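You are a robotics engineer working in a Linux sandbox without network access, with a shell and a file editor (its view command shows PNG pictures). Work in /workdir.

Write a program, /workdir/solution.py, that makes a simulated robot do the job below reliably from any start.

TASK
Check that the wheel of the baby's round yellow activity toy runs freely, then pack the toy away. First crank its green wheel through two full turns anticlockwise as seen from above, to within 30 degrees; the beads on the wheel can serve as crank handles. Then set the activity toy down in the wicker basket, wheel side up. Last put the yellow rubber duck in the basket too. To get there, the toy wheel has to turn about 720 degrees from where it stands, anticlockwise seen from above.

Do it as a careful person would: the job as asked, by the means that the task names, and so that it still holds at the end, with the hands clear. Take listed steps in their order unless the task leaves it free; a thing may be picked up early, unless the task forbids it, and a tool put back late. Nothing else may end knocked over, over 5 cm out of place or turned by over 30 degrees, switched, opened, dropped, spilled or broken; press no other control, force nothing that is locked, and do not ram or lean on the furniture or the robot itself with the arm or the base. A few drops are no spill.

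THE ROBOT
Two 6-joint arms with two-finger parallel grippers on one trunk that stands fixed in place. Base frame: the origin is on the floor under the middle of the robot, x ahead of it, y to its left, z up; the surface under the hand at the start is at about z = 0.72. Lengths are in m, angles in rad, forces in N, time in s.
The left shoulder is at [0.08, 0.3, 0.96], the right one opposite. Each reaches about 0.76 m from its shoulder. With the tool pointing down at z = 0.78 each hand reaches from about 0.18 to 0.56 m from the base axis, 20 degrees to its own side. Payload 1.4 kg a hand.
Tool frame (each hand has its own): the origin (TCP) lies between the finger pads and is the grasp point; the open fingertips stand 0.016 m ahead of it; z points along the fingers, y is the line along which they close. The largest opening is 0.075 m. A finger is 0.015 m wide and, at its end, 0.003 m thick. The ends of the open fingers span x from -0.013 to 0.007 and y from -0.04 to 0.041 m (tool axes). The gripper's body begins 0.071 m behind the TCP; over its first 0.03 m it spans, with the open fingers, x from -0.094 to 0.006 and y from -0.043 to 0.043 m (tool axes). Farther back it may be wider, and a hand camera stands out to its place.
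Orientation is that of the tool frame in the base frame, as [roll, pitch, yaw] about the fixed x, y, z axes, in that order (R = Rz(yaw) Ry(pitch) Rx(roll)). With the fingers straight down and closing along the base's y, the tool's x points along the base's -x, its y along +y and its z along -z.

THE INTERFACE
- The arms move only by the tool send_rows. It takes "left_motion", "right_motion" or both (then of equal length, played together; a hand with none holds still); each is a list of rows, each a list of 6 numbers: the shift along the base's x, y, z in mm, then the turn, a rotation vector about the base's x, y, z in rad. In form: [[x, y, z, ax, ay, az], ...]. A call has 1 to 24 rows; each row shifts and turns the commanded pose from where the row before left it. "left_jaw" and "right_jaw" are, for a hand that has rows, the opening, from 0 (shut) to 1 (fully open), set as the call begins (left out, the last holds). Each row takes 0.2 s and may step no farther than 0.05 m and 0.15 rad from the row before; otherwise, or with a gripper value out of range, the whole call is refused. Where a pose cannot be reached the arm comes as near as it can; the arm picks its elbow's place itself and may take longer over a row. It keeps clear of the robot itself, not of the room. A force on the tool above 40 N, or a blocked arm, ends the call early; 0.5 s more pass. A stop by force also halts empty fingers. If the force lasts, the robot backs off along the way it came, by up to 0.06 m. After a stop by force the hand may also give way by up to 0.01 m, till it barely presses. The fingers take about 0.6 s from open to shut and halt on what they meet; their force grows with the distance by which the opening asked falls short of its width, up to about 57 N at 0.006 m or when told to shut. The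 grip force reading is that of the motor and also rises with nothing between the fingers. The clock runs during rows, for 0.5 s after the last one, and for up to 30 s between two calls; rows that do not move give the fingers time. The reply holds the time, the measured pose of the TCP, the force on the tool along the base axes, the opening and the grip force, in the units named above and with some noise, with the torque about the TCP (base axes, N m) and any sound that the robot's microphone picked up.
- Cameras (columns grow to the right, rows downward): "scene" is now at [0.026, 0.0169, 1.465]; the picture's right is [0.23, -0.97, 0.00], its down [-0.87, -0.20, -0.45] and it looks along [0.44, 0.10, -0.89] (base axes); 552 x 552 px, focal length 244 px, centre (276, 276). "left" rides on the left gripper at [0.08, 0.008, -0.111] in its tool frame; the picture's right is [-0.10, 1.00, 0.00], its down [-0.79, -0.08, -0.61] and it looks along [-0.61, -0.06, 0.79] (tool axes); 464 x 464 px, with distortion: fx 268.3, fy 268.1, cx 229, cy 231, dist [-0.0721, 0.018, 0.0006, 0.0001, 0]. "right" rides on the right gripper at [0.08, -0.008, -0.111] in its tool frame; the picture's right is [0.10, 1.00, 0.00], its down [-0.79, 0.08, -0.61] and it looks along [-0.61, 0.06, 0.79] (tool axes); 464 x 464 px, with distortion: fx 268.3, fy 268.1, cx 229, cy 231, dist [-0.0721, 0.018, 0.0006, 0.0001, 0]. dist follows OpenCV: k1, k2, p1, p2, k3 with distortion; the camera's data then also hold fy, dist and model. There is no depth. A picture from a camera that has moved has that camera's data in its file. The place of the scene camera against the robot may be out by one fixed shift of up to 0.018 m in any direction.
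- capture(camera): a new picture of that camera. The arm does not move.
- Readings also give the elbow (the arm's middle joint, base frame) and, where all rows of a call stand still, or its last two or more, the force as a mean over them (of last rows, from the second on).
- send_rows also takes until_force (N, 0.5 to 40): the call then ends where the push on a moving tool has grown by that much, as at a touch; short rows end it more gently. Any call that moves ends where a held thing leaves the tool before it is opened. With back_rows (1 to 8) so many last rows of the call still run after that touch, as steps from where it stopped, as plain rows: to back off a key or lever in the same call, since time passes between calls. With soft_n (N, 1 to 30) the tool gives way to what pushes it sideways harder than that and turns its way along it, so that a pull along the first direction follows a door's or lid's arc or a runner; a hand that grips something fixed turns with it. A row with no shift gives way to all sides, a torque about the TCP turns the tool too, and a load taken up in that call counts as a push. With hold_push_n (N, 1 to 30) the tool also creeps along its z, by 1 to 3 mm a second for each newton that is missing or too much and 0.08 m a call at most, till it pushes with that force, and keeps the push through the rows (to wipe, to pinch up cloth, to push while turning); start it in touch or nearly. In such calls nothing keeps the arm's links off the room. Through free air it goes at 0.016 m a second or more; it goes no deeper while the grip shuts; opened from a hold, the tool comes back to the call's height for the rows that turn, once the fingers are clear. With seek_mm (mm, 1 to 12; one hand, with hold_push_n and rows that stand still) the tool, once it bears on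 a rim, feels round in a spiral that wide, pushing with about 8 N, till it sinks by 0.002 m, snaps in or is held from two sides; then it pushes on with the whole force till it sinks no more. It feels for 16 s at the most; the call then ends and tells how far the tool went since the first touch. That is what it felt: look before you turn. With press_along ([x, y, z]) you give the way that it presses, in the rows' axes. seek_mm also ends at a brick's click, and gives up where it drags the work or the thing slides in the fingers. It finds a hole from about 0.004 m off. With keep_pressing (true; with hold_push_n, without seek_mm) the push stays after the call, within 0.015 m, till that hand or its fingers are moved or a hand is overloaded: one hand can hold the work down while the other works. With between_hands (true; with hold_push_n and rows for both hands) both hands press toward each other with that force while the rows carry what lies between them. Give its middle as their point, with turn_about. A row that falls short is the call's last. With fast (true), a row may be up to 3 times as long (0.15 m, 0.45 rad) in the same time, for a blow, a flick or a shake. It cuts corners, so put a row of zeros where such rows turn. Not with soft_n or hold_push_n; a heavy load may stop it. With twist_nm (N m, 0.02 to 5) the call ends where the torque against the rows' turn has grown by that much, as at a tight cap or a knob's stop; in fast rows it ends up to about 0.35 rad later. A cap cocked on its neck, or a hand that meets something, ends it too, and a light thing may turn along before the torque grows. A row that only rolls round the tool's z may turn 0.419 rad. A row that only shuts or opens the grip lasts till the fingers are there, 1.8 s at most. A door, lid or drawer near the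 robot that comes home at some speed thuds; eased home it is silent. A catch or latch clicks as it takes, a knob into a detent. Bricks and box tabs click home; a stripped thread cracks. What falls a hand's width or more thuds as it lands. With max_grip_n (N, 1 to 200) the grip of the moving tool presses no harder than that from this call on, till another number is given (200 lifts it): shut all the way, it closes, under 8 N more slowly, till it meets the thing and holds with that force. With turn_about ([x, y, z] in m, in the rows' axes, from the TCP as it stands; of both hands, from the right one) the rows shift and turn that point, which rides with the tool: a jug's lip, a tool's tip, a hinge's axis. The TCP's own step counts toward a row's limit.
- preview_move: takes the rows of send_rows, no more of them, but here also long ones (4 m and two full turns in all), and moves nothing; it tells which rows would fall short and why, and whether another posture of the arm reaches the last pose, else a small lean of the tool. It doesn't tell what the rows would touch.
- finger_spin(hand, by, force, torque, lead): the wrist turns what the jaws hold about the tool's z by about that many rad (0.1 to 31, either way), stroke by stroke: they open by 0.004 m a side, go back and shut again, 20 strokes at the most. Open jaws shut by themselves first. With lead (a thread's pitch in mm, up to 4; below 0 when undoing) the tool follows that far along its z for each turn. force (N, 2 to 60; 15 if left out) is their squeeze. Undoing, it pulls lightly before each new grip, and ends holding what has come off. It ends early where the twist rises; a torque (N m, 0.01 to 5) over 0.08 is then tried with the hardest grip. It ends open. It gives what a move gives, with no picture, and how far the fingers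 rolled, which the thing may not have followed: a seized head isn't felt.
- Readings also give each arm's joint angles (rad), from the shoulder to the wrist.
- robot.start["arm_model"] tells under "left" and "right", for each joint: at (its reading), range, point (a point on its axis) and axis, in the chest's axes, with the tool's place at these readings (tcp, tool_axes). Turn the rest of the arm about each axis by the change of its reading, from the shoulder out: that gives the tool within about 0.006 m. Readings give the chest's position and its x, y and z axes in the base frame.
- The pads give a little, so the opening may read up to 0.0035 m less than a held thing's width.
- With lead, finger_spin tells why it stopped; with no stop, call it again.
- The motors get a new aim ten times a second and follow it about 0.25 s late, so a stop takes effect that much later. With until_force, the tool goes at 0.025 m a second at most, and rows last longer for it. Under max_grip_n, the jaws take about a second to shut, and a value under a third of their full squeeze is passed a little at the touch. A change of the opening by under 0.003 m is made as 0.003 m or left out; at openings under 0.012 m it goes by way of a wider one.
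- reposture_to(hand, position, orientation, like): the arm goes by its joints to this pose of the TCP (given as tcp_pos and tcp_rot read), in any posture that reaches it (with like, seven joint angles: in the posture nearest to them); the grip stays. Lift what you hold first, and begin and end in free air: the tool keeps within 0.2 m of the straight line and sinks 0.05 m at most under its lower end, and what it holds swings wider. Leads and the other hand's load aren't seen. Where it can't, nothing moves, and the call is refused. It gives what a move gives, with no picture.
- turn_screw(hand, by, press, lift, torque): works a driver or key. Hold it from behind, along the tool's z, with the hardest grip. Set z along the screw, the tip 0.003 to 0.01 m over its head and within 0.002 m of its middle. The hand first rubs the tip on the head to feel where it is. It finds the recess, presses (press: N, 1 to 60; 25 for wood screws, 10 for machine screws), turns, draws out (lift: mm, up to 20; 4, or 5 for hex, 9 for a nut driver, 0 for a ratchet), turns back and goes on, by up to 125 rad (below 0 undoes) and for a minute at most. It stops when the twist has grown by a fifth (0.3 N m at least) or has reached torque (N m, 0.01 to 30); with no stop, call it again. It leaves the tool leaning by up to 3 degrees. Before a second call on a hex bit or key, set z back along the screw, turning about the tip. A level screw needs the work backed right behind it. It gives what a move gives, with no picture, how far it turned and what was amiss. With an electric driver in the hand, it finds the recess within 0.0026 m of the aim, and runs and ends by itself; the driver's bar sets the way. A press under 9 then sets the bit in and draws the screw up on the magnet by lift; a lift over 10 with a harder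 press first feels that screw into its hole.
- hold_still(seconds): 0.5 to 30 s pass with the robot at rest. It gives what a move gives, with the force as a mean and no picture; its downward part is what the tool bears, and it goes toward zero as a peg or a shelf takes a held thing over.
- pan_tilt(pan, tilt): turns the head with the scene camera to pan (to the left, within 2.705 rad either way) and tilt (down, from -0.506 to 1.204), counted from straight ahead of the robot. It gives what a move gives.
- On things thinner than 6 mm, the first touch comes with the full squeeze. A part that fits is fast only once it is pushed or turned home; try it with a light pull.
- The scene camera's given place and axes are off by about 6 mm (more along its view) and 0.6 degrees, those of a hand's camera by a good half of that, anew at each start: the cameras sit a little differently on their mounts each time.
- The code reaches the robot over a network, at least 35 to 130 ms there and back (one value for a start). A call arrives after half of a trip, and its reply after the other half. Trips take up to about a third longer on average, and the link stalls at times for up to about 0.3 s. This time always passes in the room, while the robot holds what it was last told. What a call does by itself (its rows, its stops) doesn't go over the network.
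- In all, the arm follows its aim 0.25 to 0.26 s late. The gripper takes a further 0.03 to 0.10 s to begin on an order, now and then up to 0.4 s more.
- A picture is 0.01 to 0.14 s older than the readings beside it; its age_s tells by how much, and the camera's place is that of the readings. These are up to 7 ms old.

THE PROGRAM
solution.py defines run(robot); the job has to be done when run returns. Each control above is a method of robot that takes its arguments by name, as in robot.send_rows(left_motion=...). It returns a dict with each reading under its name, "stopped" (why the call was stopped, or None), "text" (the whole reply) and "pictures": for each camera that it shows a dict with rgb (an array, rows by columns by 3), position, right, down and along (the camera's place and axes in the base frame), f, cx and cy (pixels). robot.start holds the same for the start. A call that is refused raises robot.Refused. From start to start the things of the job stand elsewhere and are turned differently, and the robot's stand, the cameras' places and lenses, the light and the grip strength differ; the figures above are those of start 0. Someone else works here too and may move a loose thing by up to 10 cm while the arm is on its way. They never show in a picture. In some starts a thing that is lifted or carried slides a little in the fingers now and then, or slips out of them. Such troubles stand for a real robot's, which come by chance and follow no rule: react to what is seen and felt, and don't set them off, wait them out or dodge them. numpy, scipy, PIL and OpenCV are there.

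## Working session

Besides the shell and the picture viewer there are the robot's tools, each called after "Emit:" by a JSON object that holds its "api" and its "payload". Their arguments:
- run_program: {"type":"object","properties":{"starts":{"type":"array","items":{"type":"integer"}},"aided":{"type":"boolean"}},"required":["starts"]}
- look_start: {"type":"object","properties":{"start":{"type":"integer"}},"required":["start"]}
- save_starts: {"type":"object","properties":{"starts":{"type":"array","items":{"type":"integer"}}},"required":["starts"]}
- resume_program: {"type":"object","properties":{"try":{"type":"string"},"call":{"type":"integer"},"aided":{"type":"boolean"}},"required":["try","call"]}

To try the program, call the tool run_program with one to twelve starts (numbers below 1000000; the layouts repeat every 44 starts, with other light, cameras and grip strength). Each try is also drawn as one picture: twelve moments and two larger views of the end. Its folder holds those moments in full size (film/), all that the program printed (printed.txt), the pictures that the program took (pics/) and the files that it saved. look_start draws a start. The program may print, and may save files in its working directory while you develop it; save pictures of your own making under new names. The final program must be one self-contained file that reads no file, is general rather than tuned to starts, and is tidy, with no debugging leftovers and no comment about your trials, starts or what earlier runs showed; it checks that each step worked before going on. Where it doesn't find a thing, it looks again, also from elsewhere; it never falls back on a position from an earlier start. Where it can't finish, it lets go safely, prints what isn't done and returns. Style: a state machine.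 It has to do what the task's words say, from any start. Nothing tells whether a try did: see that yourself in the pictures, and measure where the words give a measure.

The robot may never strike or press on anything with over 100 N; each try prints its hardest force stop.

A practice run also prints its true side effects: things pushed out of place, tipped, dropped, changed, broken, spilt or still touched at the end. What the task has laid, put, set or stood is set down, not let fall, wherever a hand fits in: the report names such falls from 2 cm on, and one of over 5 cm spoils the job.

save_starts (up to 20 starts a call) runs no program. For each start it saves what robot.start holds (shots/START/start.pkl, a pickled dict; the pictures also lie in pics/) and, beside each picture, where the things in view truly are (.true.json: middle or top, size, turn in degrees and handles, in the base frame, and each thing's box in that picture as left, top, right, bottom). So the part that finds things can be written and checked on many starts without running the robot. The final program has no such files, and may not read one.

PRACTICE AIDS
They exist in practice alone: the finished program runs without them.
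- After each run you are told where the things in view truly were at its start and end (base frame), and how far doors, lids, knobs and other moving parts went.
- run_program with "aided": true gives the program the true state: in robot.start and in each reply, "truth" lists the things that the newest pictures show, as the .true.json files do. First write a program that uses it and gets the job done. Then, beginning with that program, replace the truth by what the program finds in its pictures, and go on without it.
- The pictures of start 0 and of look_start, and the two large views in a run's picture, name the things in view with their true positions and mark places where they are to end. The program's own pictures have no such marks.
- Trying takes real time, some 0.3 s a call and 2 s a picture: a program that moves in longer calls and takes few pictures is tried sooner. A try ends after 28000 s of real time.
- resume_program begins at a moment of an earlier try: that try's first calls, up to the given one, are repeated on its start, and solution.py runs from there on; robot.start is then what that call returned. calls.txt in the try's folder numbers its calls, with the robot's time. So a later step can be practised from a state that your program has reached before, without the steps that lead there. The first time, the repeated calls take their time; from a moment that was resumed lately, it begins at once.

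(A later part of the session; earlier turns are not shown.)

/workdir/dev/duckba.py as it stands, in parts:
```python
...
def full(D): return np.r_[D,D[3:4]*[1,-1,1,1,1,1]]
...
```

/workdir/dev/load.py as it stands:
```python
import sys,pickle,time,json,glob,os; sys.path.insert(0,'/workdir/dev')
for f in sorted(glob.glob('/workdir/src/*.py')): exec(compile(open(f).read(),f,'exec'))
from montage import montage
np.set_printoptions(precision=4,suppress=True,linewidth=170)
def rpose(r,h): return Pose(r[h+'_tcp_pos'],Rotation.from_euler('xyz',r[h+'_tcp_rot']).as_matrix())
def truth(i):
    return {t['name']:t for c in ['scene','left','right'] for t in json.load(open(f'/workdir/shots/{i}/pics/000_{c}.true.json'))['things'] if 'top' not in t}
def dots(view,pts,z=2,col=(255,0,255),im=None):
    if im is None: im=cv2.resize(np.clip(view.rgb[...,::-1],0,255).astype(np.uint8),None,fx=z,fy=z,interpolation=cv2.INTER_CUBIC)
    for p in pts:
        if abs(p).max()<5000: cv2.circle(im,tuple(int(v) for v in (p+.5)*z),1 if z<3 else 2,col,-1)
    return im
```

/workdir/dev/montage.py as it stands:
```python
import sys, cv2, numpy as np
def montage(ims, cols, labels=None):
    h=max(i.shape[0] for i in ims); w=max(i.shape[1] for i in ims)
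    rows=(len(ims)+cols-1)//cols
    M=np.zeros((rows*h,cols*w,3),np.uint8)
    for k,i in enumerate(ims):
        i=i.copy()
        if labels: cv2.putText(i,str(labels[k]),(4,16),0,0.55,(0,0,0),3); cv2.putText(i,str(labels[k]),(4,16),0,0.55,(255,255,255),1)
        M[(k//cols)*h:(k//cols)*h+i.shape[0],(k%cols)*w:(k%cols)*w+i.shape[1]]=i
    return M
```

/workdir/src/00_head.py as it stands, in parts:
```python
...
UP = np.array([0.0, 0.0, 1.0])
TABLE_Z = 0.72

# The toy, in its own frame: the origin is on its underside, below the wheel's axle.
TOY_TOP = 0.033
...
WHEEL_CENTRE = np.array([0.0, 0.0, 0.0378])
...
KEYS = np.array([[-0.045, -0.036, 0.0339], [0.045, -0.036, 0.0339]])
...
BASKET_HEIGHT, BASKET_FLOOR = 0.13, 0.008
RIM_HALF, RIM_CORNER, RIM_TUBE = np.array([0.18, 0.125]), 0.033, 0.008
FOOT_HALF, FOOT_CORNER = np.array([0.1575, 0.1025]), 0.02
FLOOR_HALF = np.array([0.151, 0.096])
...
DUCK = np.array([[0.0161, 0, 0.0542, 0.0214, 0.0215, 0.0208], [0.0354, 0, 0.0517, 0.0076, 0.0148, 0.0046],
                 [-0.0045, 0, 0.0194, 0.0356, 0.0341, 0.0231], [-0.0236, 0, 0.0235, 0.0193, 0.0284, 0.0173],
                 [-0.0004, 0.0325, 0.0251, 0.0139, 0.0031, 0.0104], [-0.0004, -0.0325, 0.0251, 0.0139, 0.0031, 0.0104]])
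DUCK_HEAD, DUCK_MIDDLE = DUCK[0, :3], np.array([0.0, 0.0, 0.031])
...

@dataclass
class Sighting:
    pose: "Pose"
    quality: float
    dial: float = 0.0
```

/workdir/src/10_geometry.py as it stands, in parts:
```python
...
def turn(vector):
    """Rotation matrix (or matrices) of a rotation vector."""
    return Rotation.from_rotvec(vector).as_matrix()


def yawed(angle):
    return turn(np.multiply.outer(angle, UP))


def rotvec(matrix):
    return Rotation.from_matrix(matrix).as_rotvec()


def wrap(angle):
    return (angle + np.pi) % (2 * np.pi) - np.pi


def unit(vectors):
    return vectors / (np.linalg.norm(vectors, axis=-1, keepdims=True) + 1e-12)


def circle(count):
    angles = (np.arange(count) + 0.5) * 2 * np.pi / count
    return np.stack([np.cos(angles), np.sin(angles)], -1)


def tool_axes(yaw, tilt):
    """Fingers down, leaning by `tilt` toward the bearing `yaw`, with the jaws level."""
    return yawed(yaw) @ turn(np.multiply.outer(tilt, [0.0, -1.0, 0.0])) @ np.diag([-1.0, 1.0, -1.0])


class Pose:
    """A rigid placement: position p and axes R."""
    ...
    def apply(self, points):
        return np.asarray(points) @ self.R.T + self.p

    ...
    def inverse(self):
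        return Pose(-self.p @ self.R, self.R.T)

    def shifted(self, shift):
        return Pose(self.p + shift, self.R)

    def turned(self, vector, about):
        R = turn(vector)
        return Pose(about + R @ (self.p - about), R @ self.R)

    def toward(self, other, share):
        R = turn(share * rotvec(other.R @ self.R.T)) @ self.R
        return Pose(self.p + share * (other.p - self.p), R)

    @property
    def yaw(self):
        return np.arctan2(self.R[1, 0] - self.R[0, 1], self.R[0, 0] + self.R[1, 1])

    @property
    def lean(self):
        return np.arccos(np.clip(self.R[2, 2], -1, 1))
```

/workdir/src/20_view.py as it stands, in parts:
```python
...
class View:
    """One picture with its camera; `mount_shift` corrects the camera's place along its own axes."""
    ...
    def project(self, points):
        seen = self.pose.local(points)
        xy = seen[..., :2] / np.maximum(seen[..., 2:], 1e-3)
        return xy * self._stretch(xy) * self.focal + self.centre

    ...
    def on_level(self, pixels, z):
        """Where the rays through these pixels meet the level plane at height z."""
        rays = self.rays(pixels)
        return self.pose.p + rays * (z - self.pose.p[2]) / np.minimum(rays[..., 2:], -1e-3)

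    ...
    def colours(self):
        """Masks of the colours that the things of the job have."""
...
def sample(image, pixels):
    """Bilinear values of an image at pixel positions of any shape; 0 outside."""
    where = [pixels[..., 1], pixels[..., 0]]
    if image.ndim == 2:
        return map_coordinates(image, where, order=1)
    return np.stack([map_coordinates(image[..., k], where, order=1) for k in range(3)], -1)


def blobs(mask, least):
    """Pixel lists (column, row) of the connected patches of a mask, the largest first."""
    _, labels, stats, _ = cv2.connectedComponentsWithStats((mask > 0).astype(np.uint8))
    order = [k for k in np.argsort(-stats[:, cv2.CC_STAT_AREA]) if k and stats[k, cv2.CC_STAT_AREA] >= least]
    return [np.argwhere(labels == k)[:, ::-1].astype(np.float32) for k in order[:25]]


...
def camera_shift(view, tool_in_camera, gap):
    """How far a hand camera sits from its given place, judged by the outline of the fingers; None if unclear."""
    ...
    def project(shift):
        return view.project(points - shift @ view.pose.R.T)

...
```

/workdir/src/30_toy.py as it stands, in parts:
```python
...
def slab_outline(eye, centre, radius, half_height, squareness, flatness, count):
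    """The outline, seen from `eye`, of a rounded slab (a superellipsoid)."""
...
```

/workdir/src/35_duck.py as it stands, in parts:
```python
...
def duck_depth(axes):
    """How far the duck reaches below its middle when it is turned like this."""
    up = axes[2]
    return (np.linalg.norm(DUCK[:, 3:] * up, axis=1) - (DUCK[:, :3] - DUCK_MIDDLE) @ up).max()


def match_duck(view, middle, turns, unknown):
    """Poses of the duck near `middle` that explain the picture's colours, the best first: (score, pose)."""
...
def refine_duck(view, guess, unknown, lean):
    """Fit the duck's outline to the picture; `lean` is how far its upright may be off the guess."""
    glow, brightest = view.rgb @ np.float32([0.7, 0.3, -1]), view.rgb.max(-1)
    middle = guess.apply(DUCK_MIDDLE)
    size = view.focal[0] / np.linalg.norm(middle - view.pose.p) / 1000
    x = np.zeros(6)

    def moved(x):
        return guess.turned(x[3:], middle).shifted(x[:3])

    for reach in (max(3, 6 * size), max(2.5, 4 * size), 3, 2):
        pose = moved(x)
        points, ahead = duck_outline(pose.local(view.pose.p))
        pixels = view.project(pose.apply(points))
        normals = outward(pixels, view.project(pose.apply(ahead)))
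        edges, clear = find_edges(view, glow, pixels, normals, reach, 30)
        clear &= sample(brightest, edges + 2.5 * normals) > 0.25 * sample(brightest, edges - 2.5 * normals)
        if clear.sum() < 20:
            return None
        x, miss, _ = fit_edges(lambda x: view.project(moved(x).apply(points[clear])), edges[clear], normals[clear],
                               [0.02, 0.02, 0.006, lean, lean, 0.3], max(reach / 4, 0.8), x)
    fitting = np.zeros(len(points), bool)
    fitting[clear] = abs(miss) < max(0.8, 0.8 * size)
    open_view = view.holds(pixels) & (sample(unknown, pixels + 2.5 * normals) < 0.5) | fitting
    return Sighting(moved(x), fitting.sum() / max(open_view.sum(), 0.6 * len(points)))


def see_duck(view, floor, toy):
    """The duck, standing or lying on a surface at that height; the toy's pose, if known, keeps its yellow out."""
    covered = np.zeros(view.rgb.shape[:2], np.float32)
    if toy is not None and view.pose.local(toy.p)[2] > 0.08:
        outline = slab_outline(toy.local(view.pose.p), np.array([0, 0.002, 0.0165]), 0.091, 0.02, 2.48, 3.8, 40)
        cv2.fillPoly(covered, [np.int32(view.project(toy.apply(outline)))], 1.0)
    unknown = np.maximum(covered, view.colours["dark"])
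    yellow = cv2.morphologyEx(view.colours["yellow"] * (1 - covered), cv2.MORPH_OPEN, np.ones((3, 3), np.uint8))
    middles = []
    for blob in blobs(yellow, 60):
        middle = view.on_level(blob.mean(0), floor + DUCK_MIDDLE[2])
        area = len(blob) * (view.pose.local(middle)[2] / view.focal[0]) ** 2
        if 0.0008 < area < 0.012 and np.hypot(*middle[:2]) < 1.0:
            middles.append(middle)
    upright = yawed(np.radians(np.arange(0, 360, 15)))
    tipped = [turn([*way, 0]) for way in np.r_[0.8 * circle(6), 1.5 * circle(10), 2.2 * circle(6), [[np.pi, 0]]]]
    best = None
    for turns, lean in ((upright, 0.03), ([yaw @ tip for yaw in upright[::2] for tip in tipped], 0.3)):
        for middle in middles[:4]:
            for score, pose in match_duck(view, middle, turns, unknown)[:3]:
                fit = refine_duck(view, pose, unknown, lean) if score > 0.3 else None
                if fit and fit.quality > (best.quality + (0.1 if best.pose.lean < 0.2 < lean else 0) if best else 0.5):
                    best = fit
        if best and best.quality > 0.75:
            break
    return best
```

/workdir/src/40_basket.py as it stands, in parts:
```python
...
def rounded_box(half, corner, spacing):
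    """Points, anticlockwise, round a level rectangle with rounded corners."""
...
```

```bash
cd /workdir && python3 - <<'E'
s=open('src/10_geometry.py').read()
s=s.replace('''    """Rotation matrix (or matrices) of a rotation vector."""
    return Rotation.from_rotvec(vector).as_matrix()
''','''    """Rotation matrices of rotation vectors of any shape."""
    vector = np.array(vector, float)
    return Rotation.from_rotvec(vector.reshape(-1, 3)).as_matrix().reshape(vector.shape + (3,))
''')
s=s.replace('''def wrap(angle):''','''def righting(direction):
    """The shortest turn, as a rotation vector, that makes this direction point up."""
    return unit(np.cross(direction, UP)) * np.arccos(np.clip(direction[2], -1, 1))


def wrap(angle):''')
s=s.replace('''@ np.diag([-1.0, 1.0, -1.0])''','''@ FINGERS_DOWN''')
s=s.replace('''    def toward(self''','''    def backed(self, distance):
        return Pose(self.p - distance * self.R[:, 2], self.R)

    def toward(self''')
s=s.replace('''    @property
    def yaw''','''    def apart(self, other):
        """The distance and the angle to another pose."""
        return np.linalg.norm(other.p - self.p), np.linalg.norm(rotvec(other.R @ self.R.T))

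    @property
    def yaw''')
open('src/10_geometry.py','w').write(s)

s=open('src/00_head.py').read()
s=s.replace('''TABLE_Z = 0.72
''','''FINGERS_DOWN = np.diag([-1.0, 1.0, -1.0])
TABLE_Z = 0.72

WHEEL_GOAL = np.radians(720)
MAX_STEPS, MAX_SETBACKS = 300, 14
''')
s=s.replace('''

@dataclass
class Sighting:''','''
# The robot's build.
SHOULDER = np.array([0.02, 0.96])
UPPER_ARM, FOREARM, FOREARM_BEND, WRIST_LINK = 0.264, 0.2523, 0.2406, 0.074
ROLL_AXIS, WRIST = np.array([-0.044, 0.0, 0.0]), np.array([-0.044, 0.0, -0.1664])
PLATE_MIDDLE, PLATE_HALF = np.array([0.035, 0.0, 0.86]), np.array([0.125, 0.435, 0.015])
FULL_OPENING = 0.075

# The grips that are weighed up, and how far behind a grip the hand stops to look.
GRIP_YAWS, GRIP_TILTS = np.radians(np.arange(-180, 180, 10)), np.radians([0, 8, 16, 24, 32, 40, 50])
HOVER = 0.065


class Setback(Exception):
    """A step did not work out."""


@dataclass
class Sighting:''')
open('src/00_head.py','w').write(s)

s=open('src/20_view.py').read()
s=s.replace('''            "dark":''','''            "vivid": ((hue < 10) | (hue > 85)) & (sat > 0.35) & (val > 0.15),
            "dark":''')
open('src/20_view.py','w').write(s)

s=open('src/35_duck.py').read()
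a=s.index('def see_duck')
s=s[:a]+'''def toy_cover(view, toy):
    """The part of the picture that the toy fills, if its pose is known."""
    covered = np.zeros(view.rgb.shape[:2], np.float32)
    if toy is not None and view.pose.local(toy.p)[2] > 0.08:
        outline = slab_outline(toy.local(view.pose.p), np.array([0, 0.002, 0.0165]), 0.091, 0.02, 2.48, 3.8, 40)
        cv2.fillPoly(covered, [np.int32(view.project(toy.apply(outline)))], 1.0)
    return covered


def see_duck(view, floor, covered):
    """The duck, standing or else lying on a surface at that height, outside the covered part of the picture."""
    unknown = np.maximum(covered, view.colours["dark"])
    yellow = cv2.morphologyEx(view.colours["yellow"] * (1 - covered), cv2.MORPH_OPEN, np.ones((3, 3), np.uint8))
    middles = []
    for blob in blobs(yellow, 60):
        middle = view.on_level(blob.mean(0), floor + DUCK_MIDDLE[2])
        area = len(blob) * (view.pose.local(middle)[2] / view.focal[0]) ** 2
        if 0.0008 < area < 0.012 and np.hypot(*middle[:2]) < 1.0:
            middles.append(middle)
    upright = yawed(np.radians(np.arange(0, 360, 15)))
    tipped = turn(np.c_[np.r_[0.8 * circle(6), 1.5 * circle(10), 2.2 * circle(6), [[np.pi, 0]]], np.zeros(23)])
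    best, needed = None, 0.5
    for turns, lean in ((upright, 0.03), ((upright[::2, None] @ tipped).reshape(-1, 3, 3), 0.3)):
        for middle in middles[:4]:
            for score, pose in match_duck(view, middle, turns, unknown)[:4]:
                fit = refine_duck(view, pose, unknown, lean) if score > 0.3 else None
                if fit and fit.quality > needed:
                    best, needed = fit, fit.quality
        needed = max(needed + 0.2, 0.7)
        if needed > 0.95:
            break
    return best


'''
s=s.replace('''    x = np.zeros(6)

    def moved(x):
        return guess.turned''','''    height_doubt = 0.004 + 0.025 * np.linalg.norm((middle - view.pose.p)[:2])
    x = np.zeros(6)

    def moved(x):
        return guess.turned''').replace("[0.02, 0.02, 0.006, lean, lean, 0.3]","[0.02, 0.02, height_doubt, lean, lean, 0.3]")
open('src/35_duck.py','w').write(s)
E
cat > src/50_things.py <<'E'
# ---------------------------------------------------------------- the things and the room

class Thing:
    """Something to be carried. `pose` is where it is believed to be; None while it is lost."""

    def __init__(self):
        self.pose = None
        self.top_side = UP

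    def pinch(self):
        return self.pose.apply(self.pinch_point)

    def level_axes(self):
        """Its axes as it would rest on a level surface."""
        return turn(righting(self.pose.R @ self.top_side)) @ self.pose.R

    def grip(self, yaw, tilt):
        return Pose(*self.grips(np.asarray(yaw), np.asarray(tilt)))


class Toy(Thing):
    """The activity toy; it is cranked and carried by the rim of its wheel."""
    name = "activity toy"
    middle, radius, pinch_point = np.array([0, 0, TOY_TOP / 2]), 0.092, WHEEL_CENTRE
    opening, widths, squeeze = 0.071, (0.049, 0.061), 200
    follows_hand, turn_cost = 0.82, 1.0
    balls = np.r_[np.c_[slab_outline(10 * UP, middle, 0.071, 1e-3, 2.48, 2, 16), np.full(16, 0.0165)],
                  [[0, 0, 0.026, 0.026]]]

    def pinch_height(self):
        return WHEEL_CENTRE[2]

    @staticmethod
    def level_grips(yaws, tilts):
        """Tool offsets from the pinch point, and tool axes, that keep the fingertips just off the toy's top."""
        axes = tool_axes(yaws, tilts)
        behind = np.stack([np.cos(yaws), np.sin(yaws), 0 * yaws], -1) * np.maximum(0.008 - 0.011 * tilts, 0)[..., None]
        return -behind - 0.0032 * UP - axes @ [0.006, 0, 0.016], axes

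    def grips(self, yaws, tilts):
        offsets, axes = self.level_grips(yaws, tilts)
        lean = turn(-righting(self.pose.R[:, 2]))
        return self.pinch() + offsets @ lean.T, lean @ axes

    def awkwardness(self, axes):
        """Fingers that come down beside a key are avoided."""
        closing = (axes[..., 1] @ self.pose.R)[..., :2]
        return 0.6 * np.clip((abs(closing @ unit(KEYS[:, :2]).T).max(-1) - 0.93) / 0.07, 0, 1)

    def lies_between(self, tool, grip):
        miss = tool.p - grip.p
        return np.hypot(*miss[:2]) < 0.0025 and abs(miss[2]) < 0.0011 and tool.apart(grip)[1] < 0.03


class Duck(Thing):
    """The rubber duck; it is carried by its head."""
    name = "rubber duck"
    middle, radius, pinch_point = DUCK_MIDDLE, 0.044, DUCK_HEAD
    opening, widths, squeeze = 0.068, (0.022, 0.07), 30
    follows_hand, turn_cost = 1.0, 0.15
    balls = np.array([[*DUCK_HEAD, 0.022], [0.033, 0, 0.052, 0.011], [-0.006, 0.009, 0.025, 0.027],
                      [-0.006, -0.009, 0.025, 0.027], [-0.02, 0, 0.024, 0.024], [0.01, 0, 0.021, 0.022]])

    def pinch_height(self):
        axes = self.level_axes()
        return duck_depth(axes) + axes[2] @ (DUCK_HEAD - DUCK_MIDDLE)

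    @staticmethod
    def level_grips(yaws, tilts):
        axes = tool_axes(yaws, tilts)
        return -axes @ [-0.004, 0, 0.003], axes

    def grips(self, yaws, tilts):
        offsets, axes = self.level_grips(yaws, tilts)
        return self.pinch() + offsets, axes

    def awkwardness(self, axes):
        """The jaws are best kept off the beak and the body."""
        closing = axes[..., 1] @ self.pose.R
        return 2 * closing[..., 0] ** 2 + 8 * (closing @ unit(DUCK[2, :3] - DUCK_HEAD)) ** 2

    def lies_between(self, tool, grip):
        return tool.apart(grip)[0] < 0.003


def hand_balls(opening):
    """The hand as balls (centre in the tool's frame, radius)."""
    finger = np.array([[-0.001, 0.002, 0.010, 0.007], [-0.006, 0.003, -0.008, 0.013], [-0.004, 0.008, -0.04, 0.013],
                       [-0.032, 0.004, -0.032, 0.012], [-0.004, 0.014, -0.066, 0.013], [-0.045, 0.012, -0.062, 0.015],
                       [-0.08, 0.012, -0.068, 0.013]]) + [0, opening / 2, 0, 0]
    side = np.r_[finger, [[-0.074, 0.025, -0.088, 0.022], [-0.014, 0.025, -0.088, 0.022]]]
    spine = [[-0.044, 0, -0.13, 0.04], [-0.044, 0, -0.18, 0.045], [0.035, 0, -0.12, 0.02], [0.08, 0, -0.115, 0.028]]
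    return np.r_[side, side * [1, -1, 1, 1], spine]


def box_distance(points, half):
    beyond = abs(points) - half
    return np.linalg.norm(np.maximum(beyond, 0), axis=-1) + np.minimum(beyond.max(-1), 0)


class Room:
    """What is known of the table and of what stands on it."""
    CELL, CORNER, CLUTTER_TOP = 0.01, np.array([-0.3, -1.0]), TABLE_Z + 0.07

    def __init__(self):
        self.toy, self.duck, self.basket = Toy(), Duck(), None
        self.clutter_distance = np.ones((201, 141), np.float32)
        self.proven = np.zeros((0, 2), np.float32)

    def map_clutter(self, view):
        """Note the other things on the table, known by their strong colours."""
        vivid = cv2.morphologyEx(view.colours["vivid"] * (1 - toy_cover(view, self.toy.pose)),
                                 cv2.MORPH_OPEN, np.ones((3, 3), np.uint8))
        vivid = cv2.morphologyEx(vivid, cv2.MORPH_CLOSE, np.ones((5, 5), np.uint8))
        cells = np.stack(np.meshgrid(np.arange(141), np.arange(201)), -1) * self.CELL + self.CORNER
        taken = np.min([sample(vivid, view.project(np.insert(cells, 2, TABLE_Z + height, -1)))
                        for height in (0.02, 0.04)], 0) > 0.4
        taken &= box_distance(self.basket.local(np.insert(cells, 2, TABLE_Z, -1))[..., :2], RIM_HALF) > 0.02
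        self.clutter_distance = cv2.distanceTransform(np.uint8(~taken), cv2.DIST_L2, 5) * self.CELL - 0.015

    def note_footprints(self):
        """Whatever has stood somewhere proves that the table reaches there."""
        points = [self.basket.apply(rounded_box(FOOT_HALF, FOOT_CORNER, 0.1))[:, :2]]
        points += [thing.pose.apply(thing.middle)[:2] + 0.8 * thing.radius * circle(12)
                   for thing in (self.toy, self.duck) if thing.pose]
        self.proven = cv2.convexHull(np.float32(np.concatenate([self.proven] + points)))[:, 0]

    def move_basket(self, seen):
        """Take over a new pose of the basket; what lies in it goes along."""
        yaw = seen.yaw if self.basket is None else self.basket.yaw + wrap(2 * (seen.yaw - self.basket.yaw)) / 2
        basket = Pose([seen.p[0], seen.p[1], TABLE_Z], yawed(yaw))
        for thing in (self.toy, self.duck):
            if self.packed(thing):
                thing.pose = basket * self.basket.inverse() * thing.pose
        self.basket = basket

    def packed(self, thing):
        if thing.pose is None or self.basket is None:
            return False
        middle = self.basket.local(thing.pose.apply(thing.middle))
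        return (abs(middle[:2]) < FLOOR_HALF).all() and middle[2] < BASKET_HEIGHT - 0.025

    def basket_distance(self, points):
        local = self.basket.local(points)
        rise = np.clip(local[..., 2:] / (BASKET_HEIGHT - RIM_TUBE), 0, 1)
        inner = FLOOR_HALF + rise * (RIM_HALF - 2 * RIM_TUBE - FLOOR_HALF)
        inside = -box_distance(local[..., :2], inner - 0.018) + 0.018
        outside = box_distance(local[..., :2], RIM_HALF - RIM_CORNER) - RIM_CORNER
        return self.prism_distance(np.maximum(inside, outside), local[..., 2] - BASKET_HEIGHT)

    @staticmethod
    def prism_distance(beside, above):
        return np.hypot(np.maximum(beside, 0), np.maximum(above, 0)) + np.minimum(np.maximum(beside, above), 0)

    def clearance(self, positions, axes, balls, without=None, table=True):
        """The least distance from the balls, set at each of these poses, to anything else."""
        points = positions[..., None, :] + balls[:, :3] @ np.swapaxes(axes, -1, -2)
        clutter = sample(self.clutter_distance - 1, (points[..., :2] - self.CORNER) / self.CELL) + 1
        distances = [box_distance(points - PLATE_MIDDLE, PLATE_HALF),
                     self.prism_distance(clutter, points[..., 2] - self.CLUTTER_TOP)]
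        if table:
            distances.append(points[..., 2] - TABLE_Z)
        if self.basket:
            distances.append(self.basket_distance(points))
        for thing in (self.toy, self.duck):
            if thing.pose and thing is not without:
                beside = np.linalg.norm((points - thing.pose.apply(thing.middle))[..., :2], axis=-1) - thing.radius
                top = (thing.pose.apply(thing.balls[:, :3])[:, 2] + thing.balls[:, 3]).max()
                distances.append(self.prism_distance(beside, points[..., 2] - top))
        return (np.min(distances, 0) - balls[:, 3]).min(-1)

    def basket_spots(self, thing):
        """Pinch points for the thing on the basket's floor: the toy goes to one end, the duck wherever there is room."""
        if thing is self.toy:
            spots = np.array([[-0.05, 0], [0.05, 0]])
        else:
            spots = np.stack(np.meshgrid(np.arange(-0.13, 0.131, 0.01), np.arange(-0.06, 0.061, 0.015)), -1)
        return self.basket.apply(np.insert(spots.reshape(-1, 2), 2, BASKET_FLOOR + thing.pinch_height(), -1))

    def table_spots(self, thing):
        """Pinch points for the thing on the open table, and a cost for those near the limit of its known extent."""
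        low, high = self.proven.min(0), self.proven.max(0)
        spots = np.stack(np.meshgrid(*[np.arange(a, b, 0.02) for a, b in zip(low, high)]), -1).reshape(-1, 2)
        depth = np.array([cv2.pointPolygonTest(self.proven, spot.tolist(), True) for spot in spots])
        spots = np.insert(spots, 2, TABLE_Z + thing.pinch_height(), -1)
        free = (depth > 0.03) & (box_distance(self.basket.local(spots)[:, :2], RIM_HALF) > 0.6 * thing.radius)
        free &= self.clearance(spots, np.eye(3), np.array([[0, 0, 0, 0.8 * thing.radius]]), thing, table=False) > 0
        return spots[free], (np.maximum(0.07 - depth[free], 0) / 0.03) ** 2


E
cat > src/60_arm.py <<'E'
# ---------------------------------------------------------------- an arm

class Arm:
    """One arm with its hand and camera.

    The hand truly points some degrees away from where the motors read it; `skew` holds that turn, in axes that
    swing with the arm. `tool` and all goals are true poses, `read` and `aim` are in the motors' terms.
    """

    def __init__(self, robot, name):
        self.robot, self.name, self.reply = robot, name, robot.start
        self.base = (np.array(robot.start["chest position"]) + robot.start["arm_model"][name]["point"][0]) * [1, 1, 0]
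        self.aim, self.skew = self.read, np.zeros(3)
        self.tool_in_camera = View(robot.start["pictures"][name]).given.inverse() * self.read
        self.mount_shifts = []
        self.load, self.in_hand = None, None
        self.view(robot.start["pictures"][name])

    @property
    def read(self):
        axes = Rotation.from_euler("xyz", self.reply[self.name + "_tcp_rot"]).as_matrix()
        return Pose(self.reply[self.name + "_tcp_pos"], axes)

    @property
    def gap(self):
        return self.reply[self.name + "_finger_gap"]

    @property
    def tool(self):
        return self.skewed(self.read, 1)

    def bearing(self, points):
        return np.arctan2(points[..., 1] - self.base[1], points[..., 0] - self.base[0])

    def skewed(self, pose, sign):
        pivot = pose.apply(ROLL_AXIS)
        return pose.turned(sign * yawed(self.bearing(pivot)) @ self.skew, pivot)

    def view(self, picture):
        if len(self.mount_shifts) < 3 and self.load is None and self.gap > 0.066:
            shift = camera_shift(View(picture), self.tool_in_camera, self.gap)
            self.mount_shifts += [] if shift is None else [shift]
        view = View(picture, np.median(self.mount_shifts or [np.zeros(3)], 0))
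        view.pose = self.tool * (view.given * self.tool_in_camera).inverse() * view.pose
        return view

    def look(self):
        return self.view(self.robot.capture(camera=self.name)["pictures"][self.name])

    def level_by(self, seen):
        """Learn the skew from a thing that is known to stand level; returns the thing's corrected pose."""
        pivot, correction = self.read.apply(ROLL_AXIS), righting(seen.R[:, 2])
        skew = self.skew + correction @ yawed(self.bearing(pivot))
        if np.linalg.norm(skew) > 0.14:
            return seen
        self.skew = skew
        return seen.turned(correction, pivot)

    def slack(self, positions, axes):
        """How far the joints stay from their limits at these tool poses (rad, or tenths of a metre of reach)."""
        pivots = positions + axes @ ROLL_AXIS - self.base
        axes = turn(-self.skew) @ yawed(-np.arctan2(pivots[..., 1], pivots[..., 0])) @ axes
        wrists = np.stack([np.hypot(pivots[..., 0], pivots[..., 1]), 0 * pivots[..., 0], pivots[..., 2]], -1)
        wrists = wrists + axes @ (WRIST - ROLL_AXIS)
        axes = yawed(-np.arctan2(wrists[..., 1], wrists[..., 0])) @ axes
        x, z = axes[..., 0], axes[..., 2]
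        side, pitch = np.arcsin(np.clip(z[..., 1], -1, 1)), np.arctan2(z[..., 0], z[..., 2]) % (2 * np.pi)
        roll = np.arctan2(x[..., 1] / np.cos(side), x[..., 0] * np.cos(pitch) - x[..., 2] * np.sin(pitch))
        out = np.hypot(wrists[..., 0], wrists[..., 1]) - SHOULDER[0] - WRIST_LINK * np.sin(pitch)
        rise = wrists[..., 2] - SHOULDER[1] - WRIST_LINK * np.cos(pitch)
        span = np.hypot(out, rise)
        bend = np.arccos(np.clip((span ** 2 - UPPER_ARM ** 2 - FOREARM ** 2) / (2 * UPPER_ARM * FOREARM), -1, 1))
        shoulder = np.arctan2(out, rise) - np.arctan2(FOREARM * np.sin(bend), UPPER_ARM + FOREARM * np.cos(bend))
        elbow = bend + FOREARM_BEND
        return np.min([10 * (UPPER_ARM + FOREARM - span), 2.06 - abs(roll), 1.2 - abs(side), 3.05 - elbow,
                       2 * (1.536 - abs(pitch - shoulder - elbow)), 2.05 - shoulder, shoulder + 1.0,
                       1.9 - abs(self.bearing(positions))], 0)

    def stance(self, pose):
        """A pose as bearing, reach, height, two leans and a roll; straight lines in these terms suit the arm."""
        bearing = self.bearing(pose.p)
        axes = yawed(-bearing) @ pose.R @ FINGERS_DOWN
        lean = -righting(axes[:, 2])
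        roll = Pose(pose.p, turn(-lean) @ axes).yaw
        return np.array([bearing, np.hypot(*(pose.p - self.base)[:2]), pose.p[2], lean[0], lean[1], roll])

    def unfold(self, stances):
        """The positions and axes of stances."""
        bearing, reach, height, lean_x, lean_y, roll = np.moveaxis(np.asarray(stances, float), -1, 0)
        positions = self.base + np.stack([reach * np.cos(bearing), reach * np.sin(bearing), height], -1)
        return positions, yawed(bearing) @ turn(np.stack([lean_x, lean_y, 0 * roll], -1)) @ yawed(roll) @ FINGERS_DOWN

    def between(self, first, last, step=0.03, swing=0.12):
        """Stances from one to another, at most a step and a swing apart."""
        change = abs(last - first)
        length = np.linalg.norm(change[:3] * [max(first[1], last[1]), 1, 1])
        angle = np.linalg.norm([change[3], change[4], abs((last - first)[[0, 5]].sum())]) + 0.5 * change[0]
        return np.linspace(first, last, int(max(length / step, angle / swing)) + 2)[1:]

    def send(self, aims, **options):
        """Step the commanded pose through these aims."""
        rows = []
        for aim in aims:
            distance, angle = self.aim.apart(aim)
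            count = int(max(distance / 0.045, angle / 0.14)) + 1
            rows += [(np.r_[1000 * (aim.p - self.aim.p), rotvec(aim.R @ self.aim.R.T)] / count).tolist()] * count
            self.aim = aim
        for start in range(0, len(rows), 24):
            self.reply = self.robot.send_rows(**{self.name + "_motion": rows[start:start + 24]}, **options)
            if self.reply["stopped"]:
                self.aim = self.read
                raise Setback(f"the {self.name} arm {self.reply['stopped']}")
        if self.load:
            self.load.pose = self.tool * self.in_hand
            if not self.holds(self.load):
                raise Setback(f"the {self.load.name} left the fingers")

    def holds(self, thing):
        return thing.widths[0] < self.gap < thing.widths[1]

    def follow(self, stances):
        self.send([self.skewed(Pose(*pose), -1) for pose in zip(*self.unfold(stances))])
        distance, angle = self.read.apart(self.aim)
        if distance > 0.035 or angle > 0.15:
            self.aim = self.read
            raise Setback(f"the {self.name} arm did not get where it was sent")

    def nudge(self, shift, swing=np.zeros(3), step=0.012):
        """Move the commanded pose in a straight line."""
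        count = int(np.linalg.norm(shift) / step) + 1
        goal = self.aim.turned(swing, self.aim.p).shifted(shift)
        self.send([self.aim.toward(goal, (k + 1) / count) for k in range(count)])

    def settle(self, goal, tolerance):
        """Go to a pose nearby, correcting for the give and the friction of the joints."""
        for attempt in range(7):
            shift, swing = goal.p - self.tool.p, rotvec(goal.R @ self.tool.R.T)
            if np.linalg.norm(shift * [0.6, 0.6, 1]) < tolerance and np.linalg.norm(swing) < 0.008 + 6 * tolerance:
                return
            if attempt and np.linalg.norm(self.aim.p + shift - self.read.p) > 0.025:
                return
            self.nudge(shift, swing)

    def relax(self):
        """Stop pushing on whatever the hand touches."""
        self.send([self.read])

    def set_jaws(self, opening, squeeze=200):
        self.send([self.aim], max_grip_n=squeeze, **{self.name + "_jaw": min(opening / FULL_OPENING, 1.0)})


E
cat > src/70_plan.py <<'E'
# ---------------------------------------------------------------- planning

@dataclass
class Plan:
    """A grip on a thing, and what it is for: a stroke of the wheel, or a move to the basket or to a spot on the table."""
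    cost: float
    arm: Arm
    thing: Thing
    yaw: float
    tilt: float
    stroke: float = 0.0
    stopovers: tuple = None


def shortfall(value, least, ample, scale):
    """A cost that grows as a value sinks below ample, and is infinite below the least."""
    return np.where(value < least, np.inf, (np.maximum(ample - value, 0) / scale) ** 2)


def pose_costs(room, arm, thing, positions, axes):
    """What it costs to have the hand at these poses round the thing; infinite where it cannot be."""
    positions, axes = np.broadcast_arrays(positions[..., None], axes)
    positions = positions[..., 0]
    slack = np.minimum(arm.slack(positions, axes), arm.slack(positions - HOVER * axes[..., 2], axes))
    costs = shortfall(slack, 0.05, 0.3, 0.15) + (np.arccos(np.clip(-axes[..., 2, 2], -1, 1)) / 0.35) ** 2
    near = np.isfinite(costs)
    clearance = room.clearance(positions[near], axes[near], hand_balls(thing.opening), thing)
    costs[near] += shortfall(clearance, 0.004, 0.025, 0.01)
    return costs


def pick_costs(room, arm, thing):
    """By tilt and yaw: the cost of gripping the thing where it is."""
    positions, axes = thing.grips(*np.meshgrid(GRIP_YAWS, GRIP_TILTS))
    change = np.arccos(np.clip(((axes * arm.tool.R).sum((-1, -2)) - 1) / 2, -1, 1))
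    away = np.linalg.norm(arm.tool.p - thing.pinch()) > 0.15
    return pose_costs(room, arm, thing, positions, axes) + thing.awkwardness(axes) + (1.0 if away else 0.4 * change)


def spot_costs(room, arm, thing, spots):
    """By spot, tilt and yaw: the cost of holding the thing at each of these pinch points."""
    offsets, axes = thing.level_grips(*np.meshgrid(GRIP_YAWS, GRIP_TILTS))
    return pose_costs(room, arm, thing, spots[:, None, None] + offsets, axes)


def fit_costs(room, thing, spots):
    """By spot and by the turn of the hand on the way: the cost of the thing's lying there."""
    axes = yawed(thing.follows_hand * GRIP_YAWS) @ thing.level_axes()
    clearance = room.clearance(spots[:, None] - axes @ thing.pinch_point, axes, thing.balls, thing, table=False)
    return shortfall(clearance, 0.0, 0.03, 0.012) + thing.turn_cost * GRIP_YAWS ** 2


def plan_move(room, arm, thing, spots, extra):
    """The cheapest grip with which this arm can take the thing to one of the spots, each with its extra cost."""
    pick = pick_costs(room, arm, thing)
    if np.isinf(pick).all() or not len(spots):
        return Plan(np.inf, arm, thing, 0.0, 0.0)
    hold, fit = spot_costs(room, arm, thing, spots), fit_costs(room, thing, spots) + np.reshape(extra, (-1, 1))
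    half = len(GRIP_YAWS) // 2
    total = pick + np.min([(np.roll(hold, half - k, 2) + fit[:, k, None, None]).min(0) for k in range(2 * half)], 0)
    tilt, yaw = np.unravel_index(total.argmin(), total.shape)
    return Plan(total.min(), arm, thing, GRIP_YAWS[yaw], GRIP_TILTS[tilt])


def plan_stopover(room, arms, thing):
    """A move to a spot on the table from which an arm can easily take the thing on to the basket."""
    spots, extra = room.table_spots(thing)
    slots = room.basket_spots(thing)
    fit = fit_costs(room, thing, slots).min(1)
    onward = np.full(len(spots), np.inf)
    for arm in arms:
        into_basket = (spot_costs(room, arm, thing, slots).min(2) + fit[:, None]).min(0)
        if np.isfinite(into_basket).any():
            onward = np.minimum(onward, (spot_costs(room, arm, thing, spots).min(2) + into_basket).min(1))
    useful = np.isfinite(onward) & (np.linalg.norm((spots - thing.pinch())[:, :2], axis=1) > 0.03)
    stopovers = spots[useful], (extra + onward)[useful]
    plan = min((plan_move(room, arm, thing, *stopovers) for arm in arms), key=lambda plan: plan.cost)
    plan.cost, plan.stopovers = plan.cost + 3, stopovers
    return plan


def plan_packing(room, arms, thing):
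    """The next move of a thing toward the basket: straight in, or by way of a stopover if that is easier."""
    plans = [plan_move(room, arm, thing, room.basket_spots(thing), 0.0) for arm in arms]
    return min(plans + [plan_stopover(room, arms, thing)], key=lambda plan: plan.cost)


def plan_stroke(room, arms, angle):
    """The grip for the next stroke of the wheel, with so much still to turn; None if no arm is well placed."""
    best, spacing, way = None, GRIP_YAWS[1] - GRIP_YAWS[0], 1 if angle > 0 else -1
    for arm in arms:
        positions, axes = room.toy.grips(*np.meshgrid(GRIP_YAWS, GRIP_TILTS[:4]))
        worst = hold = pose_costs(room, arm, room.toy, positions, axes)
        start = room.toy.awkwardness(axes) + 0.5 * (np.linalg.norm(arm.tool.p - room.toy.pinch()) > 0.15)
        for steps in range(1, int(np.ceil(min(abs(angle), 3.14) / spacing)) + 1):
            worst = np.maximum(worst, np.roll(hold, -way * steps, 1))
            stroke = min(steps * spacing, abs(angle))
            costs = worst + start + 3 * min(abs(angle), np.pi) / stroke
            if stroke >= min(abs(angle), 1.5) and costs.min() < (best.cost if best else np.inf):
                tilt, yaw = np.unravel_index(costs.argmin(), costs.shape)
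                best = Plan(costs.min(), arm, room.toy, GRIP_YAWS[yaw], GRIP_TILTS[tilt], way * stroke)
    return best


def plan_place(room, arm, spots, extra):
    """The tool pose at which the arm's load rests on the best of the spots; None if it can reach none."""
    thing = arm.load
    fit = fit_costs(room, thing, spots) + np.reshape(extra, (-1, 1))
    fit += 3 * np.linalg.norm((spots - thing.pinch())[:, :2], axis=1, keepdims=True)
    grip = arm.in_hand.inverse()
    for thing_axes in (thing.level_axes(), thing.pose.R):
        turned = yawed(GRIP_YAWS) @ thing_axes
        positions, axes = spots[:, None] + turned @ (grip.p - thing.pinch_point), turned @ grip.R
        total = fit + pose_costs(room, arm, thing, positions, axes)
        if np.isfinite(total).any():
            spot, yaw = np.unravel_index(total.argmin(), total.shape)
            return Pose(positions[spot, yaw], axes[yaw])
    return None


def stance_clearance(room, arm, stances):
    """The clearance of the hand and its load in these stances."""
    balls = hand_balls(arm.gap)
    if arm.load:
        balls = np.r_[balls, np.c_[arm.in_hand.apply(arm.load.balls[:, :3]), arm.load.balls[:, 3]]]
    return room.clearance(*arm.unfold(stances), balls, arm.load)


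def raised(room, arm, stance, height, may_draw_in=True):
    """The stance lifted to a height; where the arm is too short for that, the hand leans outward or draws in."""
    stance = np.r_[stance[:2], max(height, stance[2]), stance[3:]]
    leans, draws = np.meshgrid(np.arange(0, 0.9, 0.05), np.arange(0, 0.21 if may_draw_in else 0.01, 0.02))
    options = stance - np.multiply.outer(leans, np.eye(6)[4]) - np.multiply.outer(draws, np.eye(6)[1])
    costs = leans / 0.15 + draws / 0.05 + 200 * np.maximum(0.1 - arm.slack(*arm.unfold(options)), 0)
    costs += 300 * np.maximum(0.02 - stance_clearance(room, arm, options), 0)
    return options[np.unravel_index(costs.argmin(), costs.shape)]


def plan_route(room, arm, goal):
    """Corners (stances) of the lowest safe way to a pose: straight, or up, across and down."""
    first, last = arm.stance(arm.tool), arm.stance(goal)
    routes = [[last]] + [[raised(room, arm, first, height), raised(room, arm, last, height), last]
                         for height in np.arange(max(first[2], last[2]), 1.05, 0.025)]
    end_clearance = stance_clearance(room, arm, [first, last]) - 0.003
    end_slack = arm.slack(*arm.unfold([first, last])).min()
    faults = []
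    for corners in routes:
        stances = np.concatenate([arm.between(a, b, 0.015, 0.1) for a, b in zip([first] + corners, corners)])
        positions, axes = arm.unfold(stances)
        needed = np.full(len(stances), 0.025)
        for end, clearance in zip((arm.tool, goal), end_clearance):
            needed = np.minimum(needed, clearance + 0.4 * np.linalg.norm((positions - end.p)[:, :2], axis=1))
        faults.append(max((needed - stance_clearance(room, arm, stances)).max(),
                          (min(end_slack, 0.04) - 0.02 - arm.slack(positions, axes).min()) / 10))
        if faults[-1] <= 0:
            return corners
    if min(faults) > 0.015:
        raise Setback(f"the {arm.name} arm has no clear way")
    return routes[np.argmin(faults)]


E
cat > dev/t_plan.py <<'E'
exec(open('/workdir/dev/load.py').read())
class R: pass
def tp(t): return Pose([*t['centre'][:2],.72],yawed(np.radians(t['yaw'])))
def show(p): return 'none' if p is None or np.isinf(p.cost) else '%s c%.1f yaw%.0f tilt%.0f %s'%(p.arm.name[0],p.cost,np.degrees(wrap(p.yaw-p.arm.bearing(p.thing.pinch()))),np.degrees(p.tilt),'stroke %.0f'%np.degrees(p.stroke) if p.stroke else 'STOP' if p.stopovers else 'in')
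for i in map(int,sys.argv[1:]) if sys.argv[1:] else range(20):
    r=R(); r.start=pickle.load(open(f'shots/{i}/start.pkl','rb')); T=truth(i)
    if 'rubber duck' not in T: continue
    arms=[Arm(r,h) for h in ('left','right')]; room=Room(); room.move_basket(tp(T['wicker basket'])); room.toy.pose=tp(T['baby activity toy']); room.duck.pose=tp(T['rubber duck'])
    room.map_clutter(View(r.start['pictures']['scene'])); room.note_footprints(); t0=time.time()
    print(i,'crank:',show(plan_stroke(room,arms,12.)),end='')
    for th in (room.toy,room.duck):
        print('\n    ',th.name,end=': ')
        for k in range(3):
            p=plan_packing(room,arms,th); print(show(p),end=' ')
            if np.isinf(p.cost): break
            a=p.arm; g=th.grip(p.yaw,p.tilt); a.load=th; a.in_hand=g.inverse()*th.pose
            q=plan_place(room,a,*(p.stopovers or (room.basket_spots(th),0.))); th.pose=q*a.in_hand; a.load=None
            print('->',(th.pose.p if p.stopovers else room.basket.local(th.pose.p))[:2].round(3),'clr %.3f slack %.2f'%(room.clearance(q.p,q.R,hand_balls(th.opening),th),a.slack(q.p,q.R)),end=' | ')
            room.note_footprints()
            if not p.stopovers: break
    print(' %.1fs'%(time.time()-t0))
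E
python3 dev/t_plan.py
```

```text
0 crank: r c7.3 yaw-54 tilt24 stroke 110
     activity toy: r c9.8 yaw-34 tilt24 STOP -> [ 0.431 -0.023] clr 0.036 slack 0.88 | l c4.3 yaw11 tilt8 in -> [ 0.05 -0.  ] clr 0.028 slack 1.16 | 
     rubber duck: r c5.9 yaw16 tilt16 STOP -> [ 0.416 -0.027] clr 0.043 slack 0.96 | l c3.3 yaw91 tilt0 in -> [-0.094  0.03 ] clr 0.019 slack 0.69 |  3.4s
1 crank: r c4.1 yaw-93 tilt8 stroke 180
     activity toy: r c9.4 yaw-103 tilt0 STOP -> [ 0.404 -0.11 ] clr 0.034 slack 0.44 | l c5.6 yaw0 tilt16 in -> [-0.05 -0.  ] clr 0.034 slack 0.87 | 
     rubber duck: r c4.9 yaw-9 tilt0 STOP -> [ 0.397 -0.079] clr 0.027 slack 1.10 | l c3.2 yaw-1 tilt8 in -> [ 0.096 -0.023] clr 0.020 slack 0.36 |  3.2s
2 crank: r c3.6 yaw-86 tilt0 stroke 180
     activity toy: l c4.1 yaw102 tilt0 in -> [0.05 0.  ] clr 0.028 slack 1.02 | 
     rubber duck: r c8.1 yaw-36 tilt24 STOP -> [ 0.389 -0.055] clr 0.036 slack 0.89 | r c4.5 yaw-65 tilt0 STOP -> [ 0.349 -0.055] clr 0.034 slack 0.97 | l c3.6 yaw20 tilt8 in -> [-0.1   -0.028] clr 0.015 slack 0.60 |  6.0s
3 crank: r c3.5 yaw-106 tilt0 stroke 180
     activity toy: r c6.4 yaw-26 tilt0 STOP -> [ 0.421 -0.052] clr 0.034 slack 0.64 | l c4.3 yaw24 tilt8 in -> [0.05 0.  ] clr 0.029 slack 0.91 | 
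     rubber duck: r c10.8 yaw-32 tilt32 STOP -> [ 0.428 -0.046] clr 0.043 slack 0.67 | l c3.1 yaw3 tilt8 in -> [-0.098 -0.026] clr 0.018 slack 0.76 |  3.5s
4 crank: r c8.6 yaw-43 tilt24 stroke 90
     activity toy: r c11.8 yaw-23 tilt24 STOP -> [ 0.477 -0.033] clr 0.036 slack 0.83 | l c5.3 yaw9 tilt16 in -> [-0.05  0.  ] clr 0.043 slack 0.87 | 
     rubber duck: r c18.7 yaw8 tilt50 STOP -> [ 0.446 -0.005] clr 0.026 slack 0.75 | l c3.7 yaw-94 tilt0 in -> [0.096 0.009] clr 0.017 slack 1.11 |  2.4s
5 crank: r c4.0 yaw-106 tilt8 stroke 180
     activity toy: l c4.4 yaw27 tilt8 in -> [-0.05 -0.  ] clr 0.024 slack 1.06 | 
     rubber duck: r c4.6 yaw-57 tilt0 STOP -> [ 0.463 -0.023] clr 0.044 slack 0.44 | l c3.4 yaw-2 tilt8 in -> [0.097 0.025] clr 0.018 slack 0.72 |  2.8s
6 crank: r c3.5 yaw-103 tilt0 stroke 180
     activity toy: l c6.5 yaw-25 tilt24 in -> [0.05 0.  ] clr 0.023 slack 0.88 | 
     rubber duck: r c6.3 yaw16 tilt16 STOP -> [ 0.358 -0.084] clr 0.025 slack 1.12 | l c3.1 yaw-90 tilt0 in -> [-0.096 -0.023] clr 0.021 slack 0.22 |  2.6s
7 crank: r c3.7 yaw-68 tilt0 stroke 170
     activity toy: l c3.7 yaw66 tilt0 in -> [0.05 0.  ] clr 0.027 slack 0.95 | 
     rubber duck: r c7.1 yaw-3 tilt16 STOP -> [ 0.392 -0.063] clr 0.043 slack 1.04 | l c4.7 yaw46 tilt8 in -> [-0.096 -0.03 ] clr 0.011 slack 0.31 |  2.6s
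8 crank: r c3.5 yaw-102 tilt0 stroke 180
     activity toy: l c4.9 yaw46 tilt16 in -> [0.05 0.  ] clr 0.036 slack 0.86 | 
     rubber duck: r c12.8 yaw18 tilt32 STOP -> [ 0.428 -0.022] clr 0.043 slack 1.04 | l c2.6 yaw103 tilt0 in -> [-0.097  0.01 ] clr 0.025 slack 1.09 |  2.4s
9 crank: r c4.3 yaw-75 tilt0 stroke 180
     activity toy: r c3.5 yaw-65 tilt0 in -> [-0.05  0.  ] clr 0.028 slack 0.50 | 
     rubber duck: r c3.8 yaw-54 tilt0 in -> [ 0.096 -0.032] clr 0.020 slack 0.37 |  1.5s
10 crank: r c3.5 yaw-107 tilt0 stroke 180
     activity toy: l c6.8 yaw41 tilt24 in -> [-0.05  0.  ] clr 0.040 slack 0.88 | 
     rubber duck: r c8.7 yaw3 tilt24 STOP -> [ 0.446 -0.015] clr 0.043 slack 1.00 | l c2.6 yaw-99 tilt0 in -> [ 0.099 -0.029] clr 0.022 slack 0.77 |  2.8s
11 crank: r c3.6 yaw-109 tilt0 stroke 180
     activity toy: l c5.2 yaw19 tilt16 in -> [0.05 0.  ] clr 0.033 slack 1.06 | 
     rubber duck: r c11.2 yaw10 tilt32 STOP -> [ 0.43  -0.037] clr 0.043 slack 0.94 | l c2.7 yaw-106 tilt0 in -> [-0.099  0.043] clr 0.024 slack 0.81 |  3.2s
12 crank: r c4.5 yaw-91 tilt8 stroke 180
     activity toy: l c6.2 yaw39 tilt24 in -> [0.05 0.  ] clr 0.043 slack 0.81 | 
     rubber duck: r c8.0 yaw60 tilt24 STOP -> [ 0.444 -0.023] clr 0.037 slack 1.03 | l c4.2 yaw-92 tilt0 in -> [-0.095  0.036] clr 0.018 slack 0.61 |  2.5s
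13 crank: r c3.5 yaw-78 tilt0 stroke 180
     activity toy: r c7.2 yaw-78 tilt0 STOP -> [ 0.383 -0.076] clr 0.028 slack 0.51 | l c4.5 yaw69 tilt8 in -> [ 0.05 -0.  ] clr 0.025 slack 1.08 | 
     rubber duck: r c11.8 yaw7 tilt32 STOP -> [ 0.417 -0.048] clr 0.038 slack 0.94 | l c3.0 yaw-94 tilt0 in -> [-0.099  0.028] clr 0.020 slack 0.96 |  4.2s
15 crank: r c3.9 yaw-98 tilt8 stroke 180
     activity toy: r c6.5 yaw-108 tilt0 STOP -> [ 0.43 -0.03] clr 0.034 slack 0.30 | l c3.9 yaw42 tilt8 in -> [-0.05  0.  ] clr 0.030 slack 0.99 | 
     rubber duck: r c3.7 yaw-37 tilt0 STOP -> [ 0.442 -0.041] clr 0.044 slack 0.63 | l c3.0 yaw22 tilt8 in -> [0.097 0.025] clr 0.019 slack 0.76 |  3.1s
16 crank: r c3.5 yaw-77 tilt0 stroke 180
     activity toy: l c5.9 yaw7 tilt16 in -> [ 0.05 -0.  ] clr 0.043 slack 0.77 | 
     rubber duck: r c5.7 yaw19 tilt16 STOP -> [ 0.371 -0.074] clr 0.033 slack 1.17 | l c3.0 yaw-82 tilt0 in -> [-0.097 -0.01 ] clr 0.027 slack 0.32 |  2.5s
17 crank: l c3.6 yaw-71 tilt0 stroke 180
     activity toy: l c3.4 yaw39 tilt0 in -> [ 0.05 -0.  ] clr 0.026 slack 1.20 | 
     rubber duck: r c5.9 yaw43 tilt0 STOP -> [ 0.424 -0.005] clr 0.044 slack 0.44 | l c4.2 yaw-68 tilt0 in -> [-0.094 -0.031] clr 0.009 slack 0.27 |  2.4s
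18 crank: l c6.9 yaw-105 tilt16 stroke 110
     activity toy: l c4.0 yaw5 tilt8 in -> [0.05 0.  ] clr 0.028 slack 1.10 | 
     rubber duck: r c4.7 yaw-102 tilt0 STOP -> [ 0.357 -0.11 ] clr 0.031 slack 0.34 | l c3.1 yaw3 tilt8 in -> [-0.097 -0.025] clr 0.022 slack 0.52 |  3.0s
19 crank: l c3.7 yaw-82 tilt8 stroke 180
     activity toy: l c4.1 yaw38 tilt8 in -> [0.05 0.  ] clr 0.035 slack 0.84 | 
     rubber duck: r c9.7 yaw4 tilt32 STOP -> [ 0.437 -0.043] clr 0.043 slack 0.94 | l c3.1 yaw-106 tilt0 in -> [-0.099  0.029] clr 0.022 slack 1.03 |  3.1s
```

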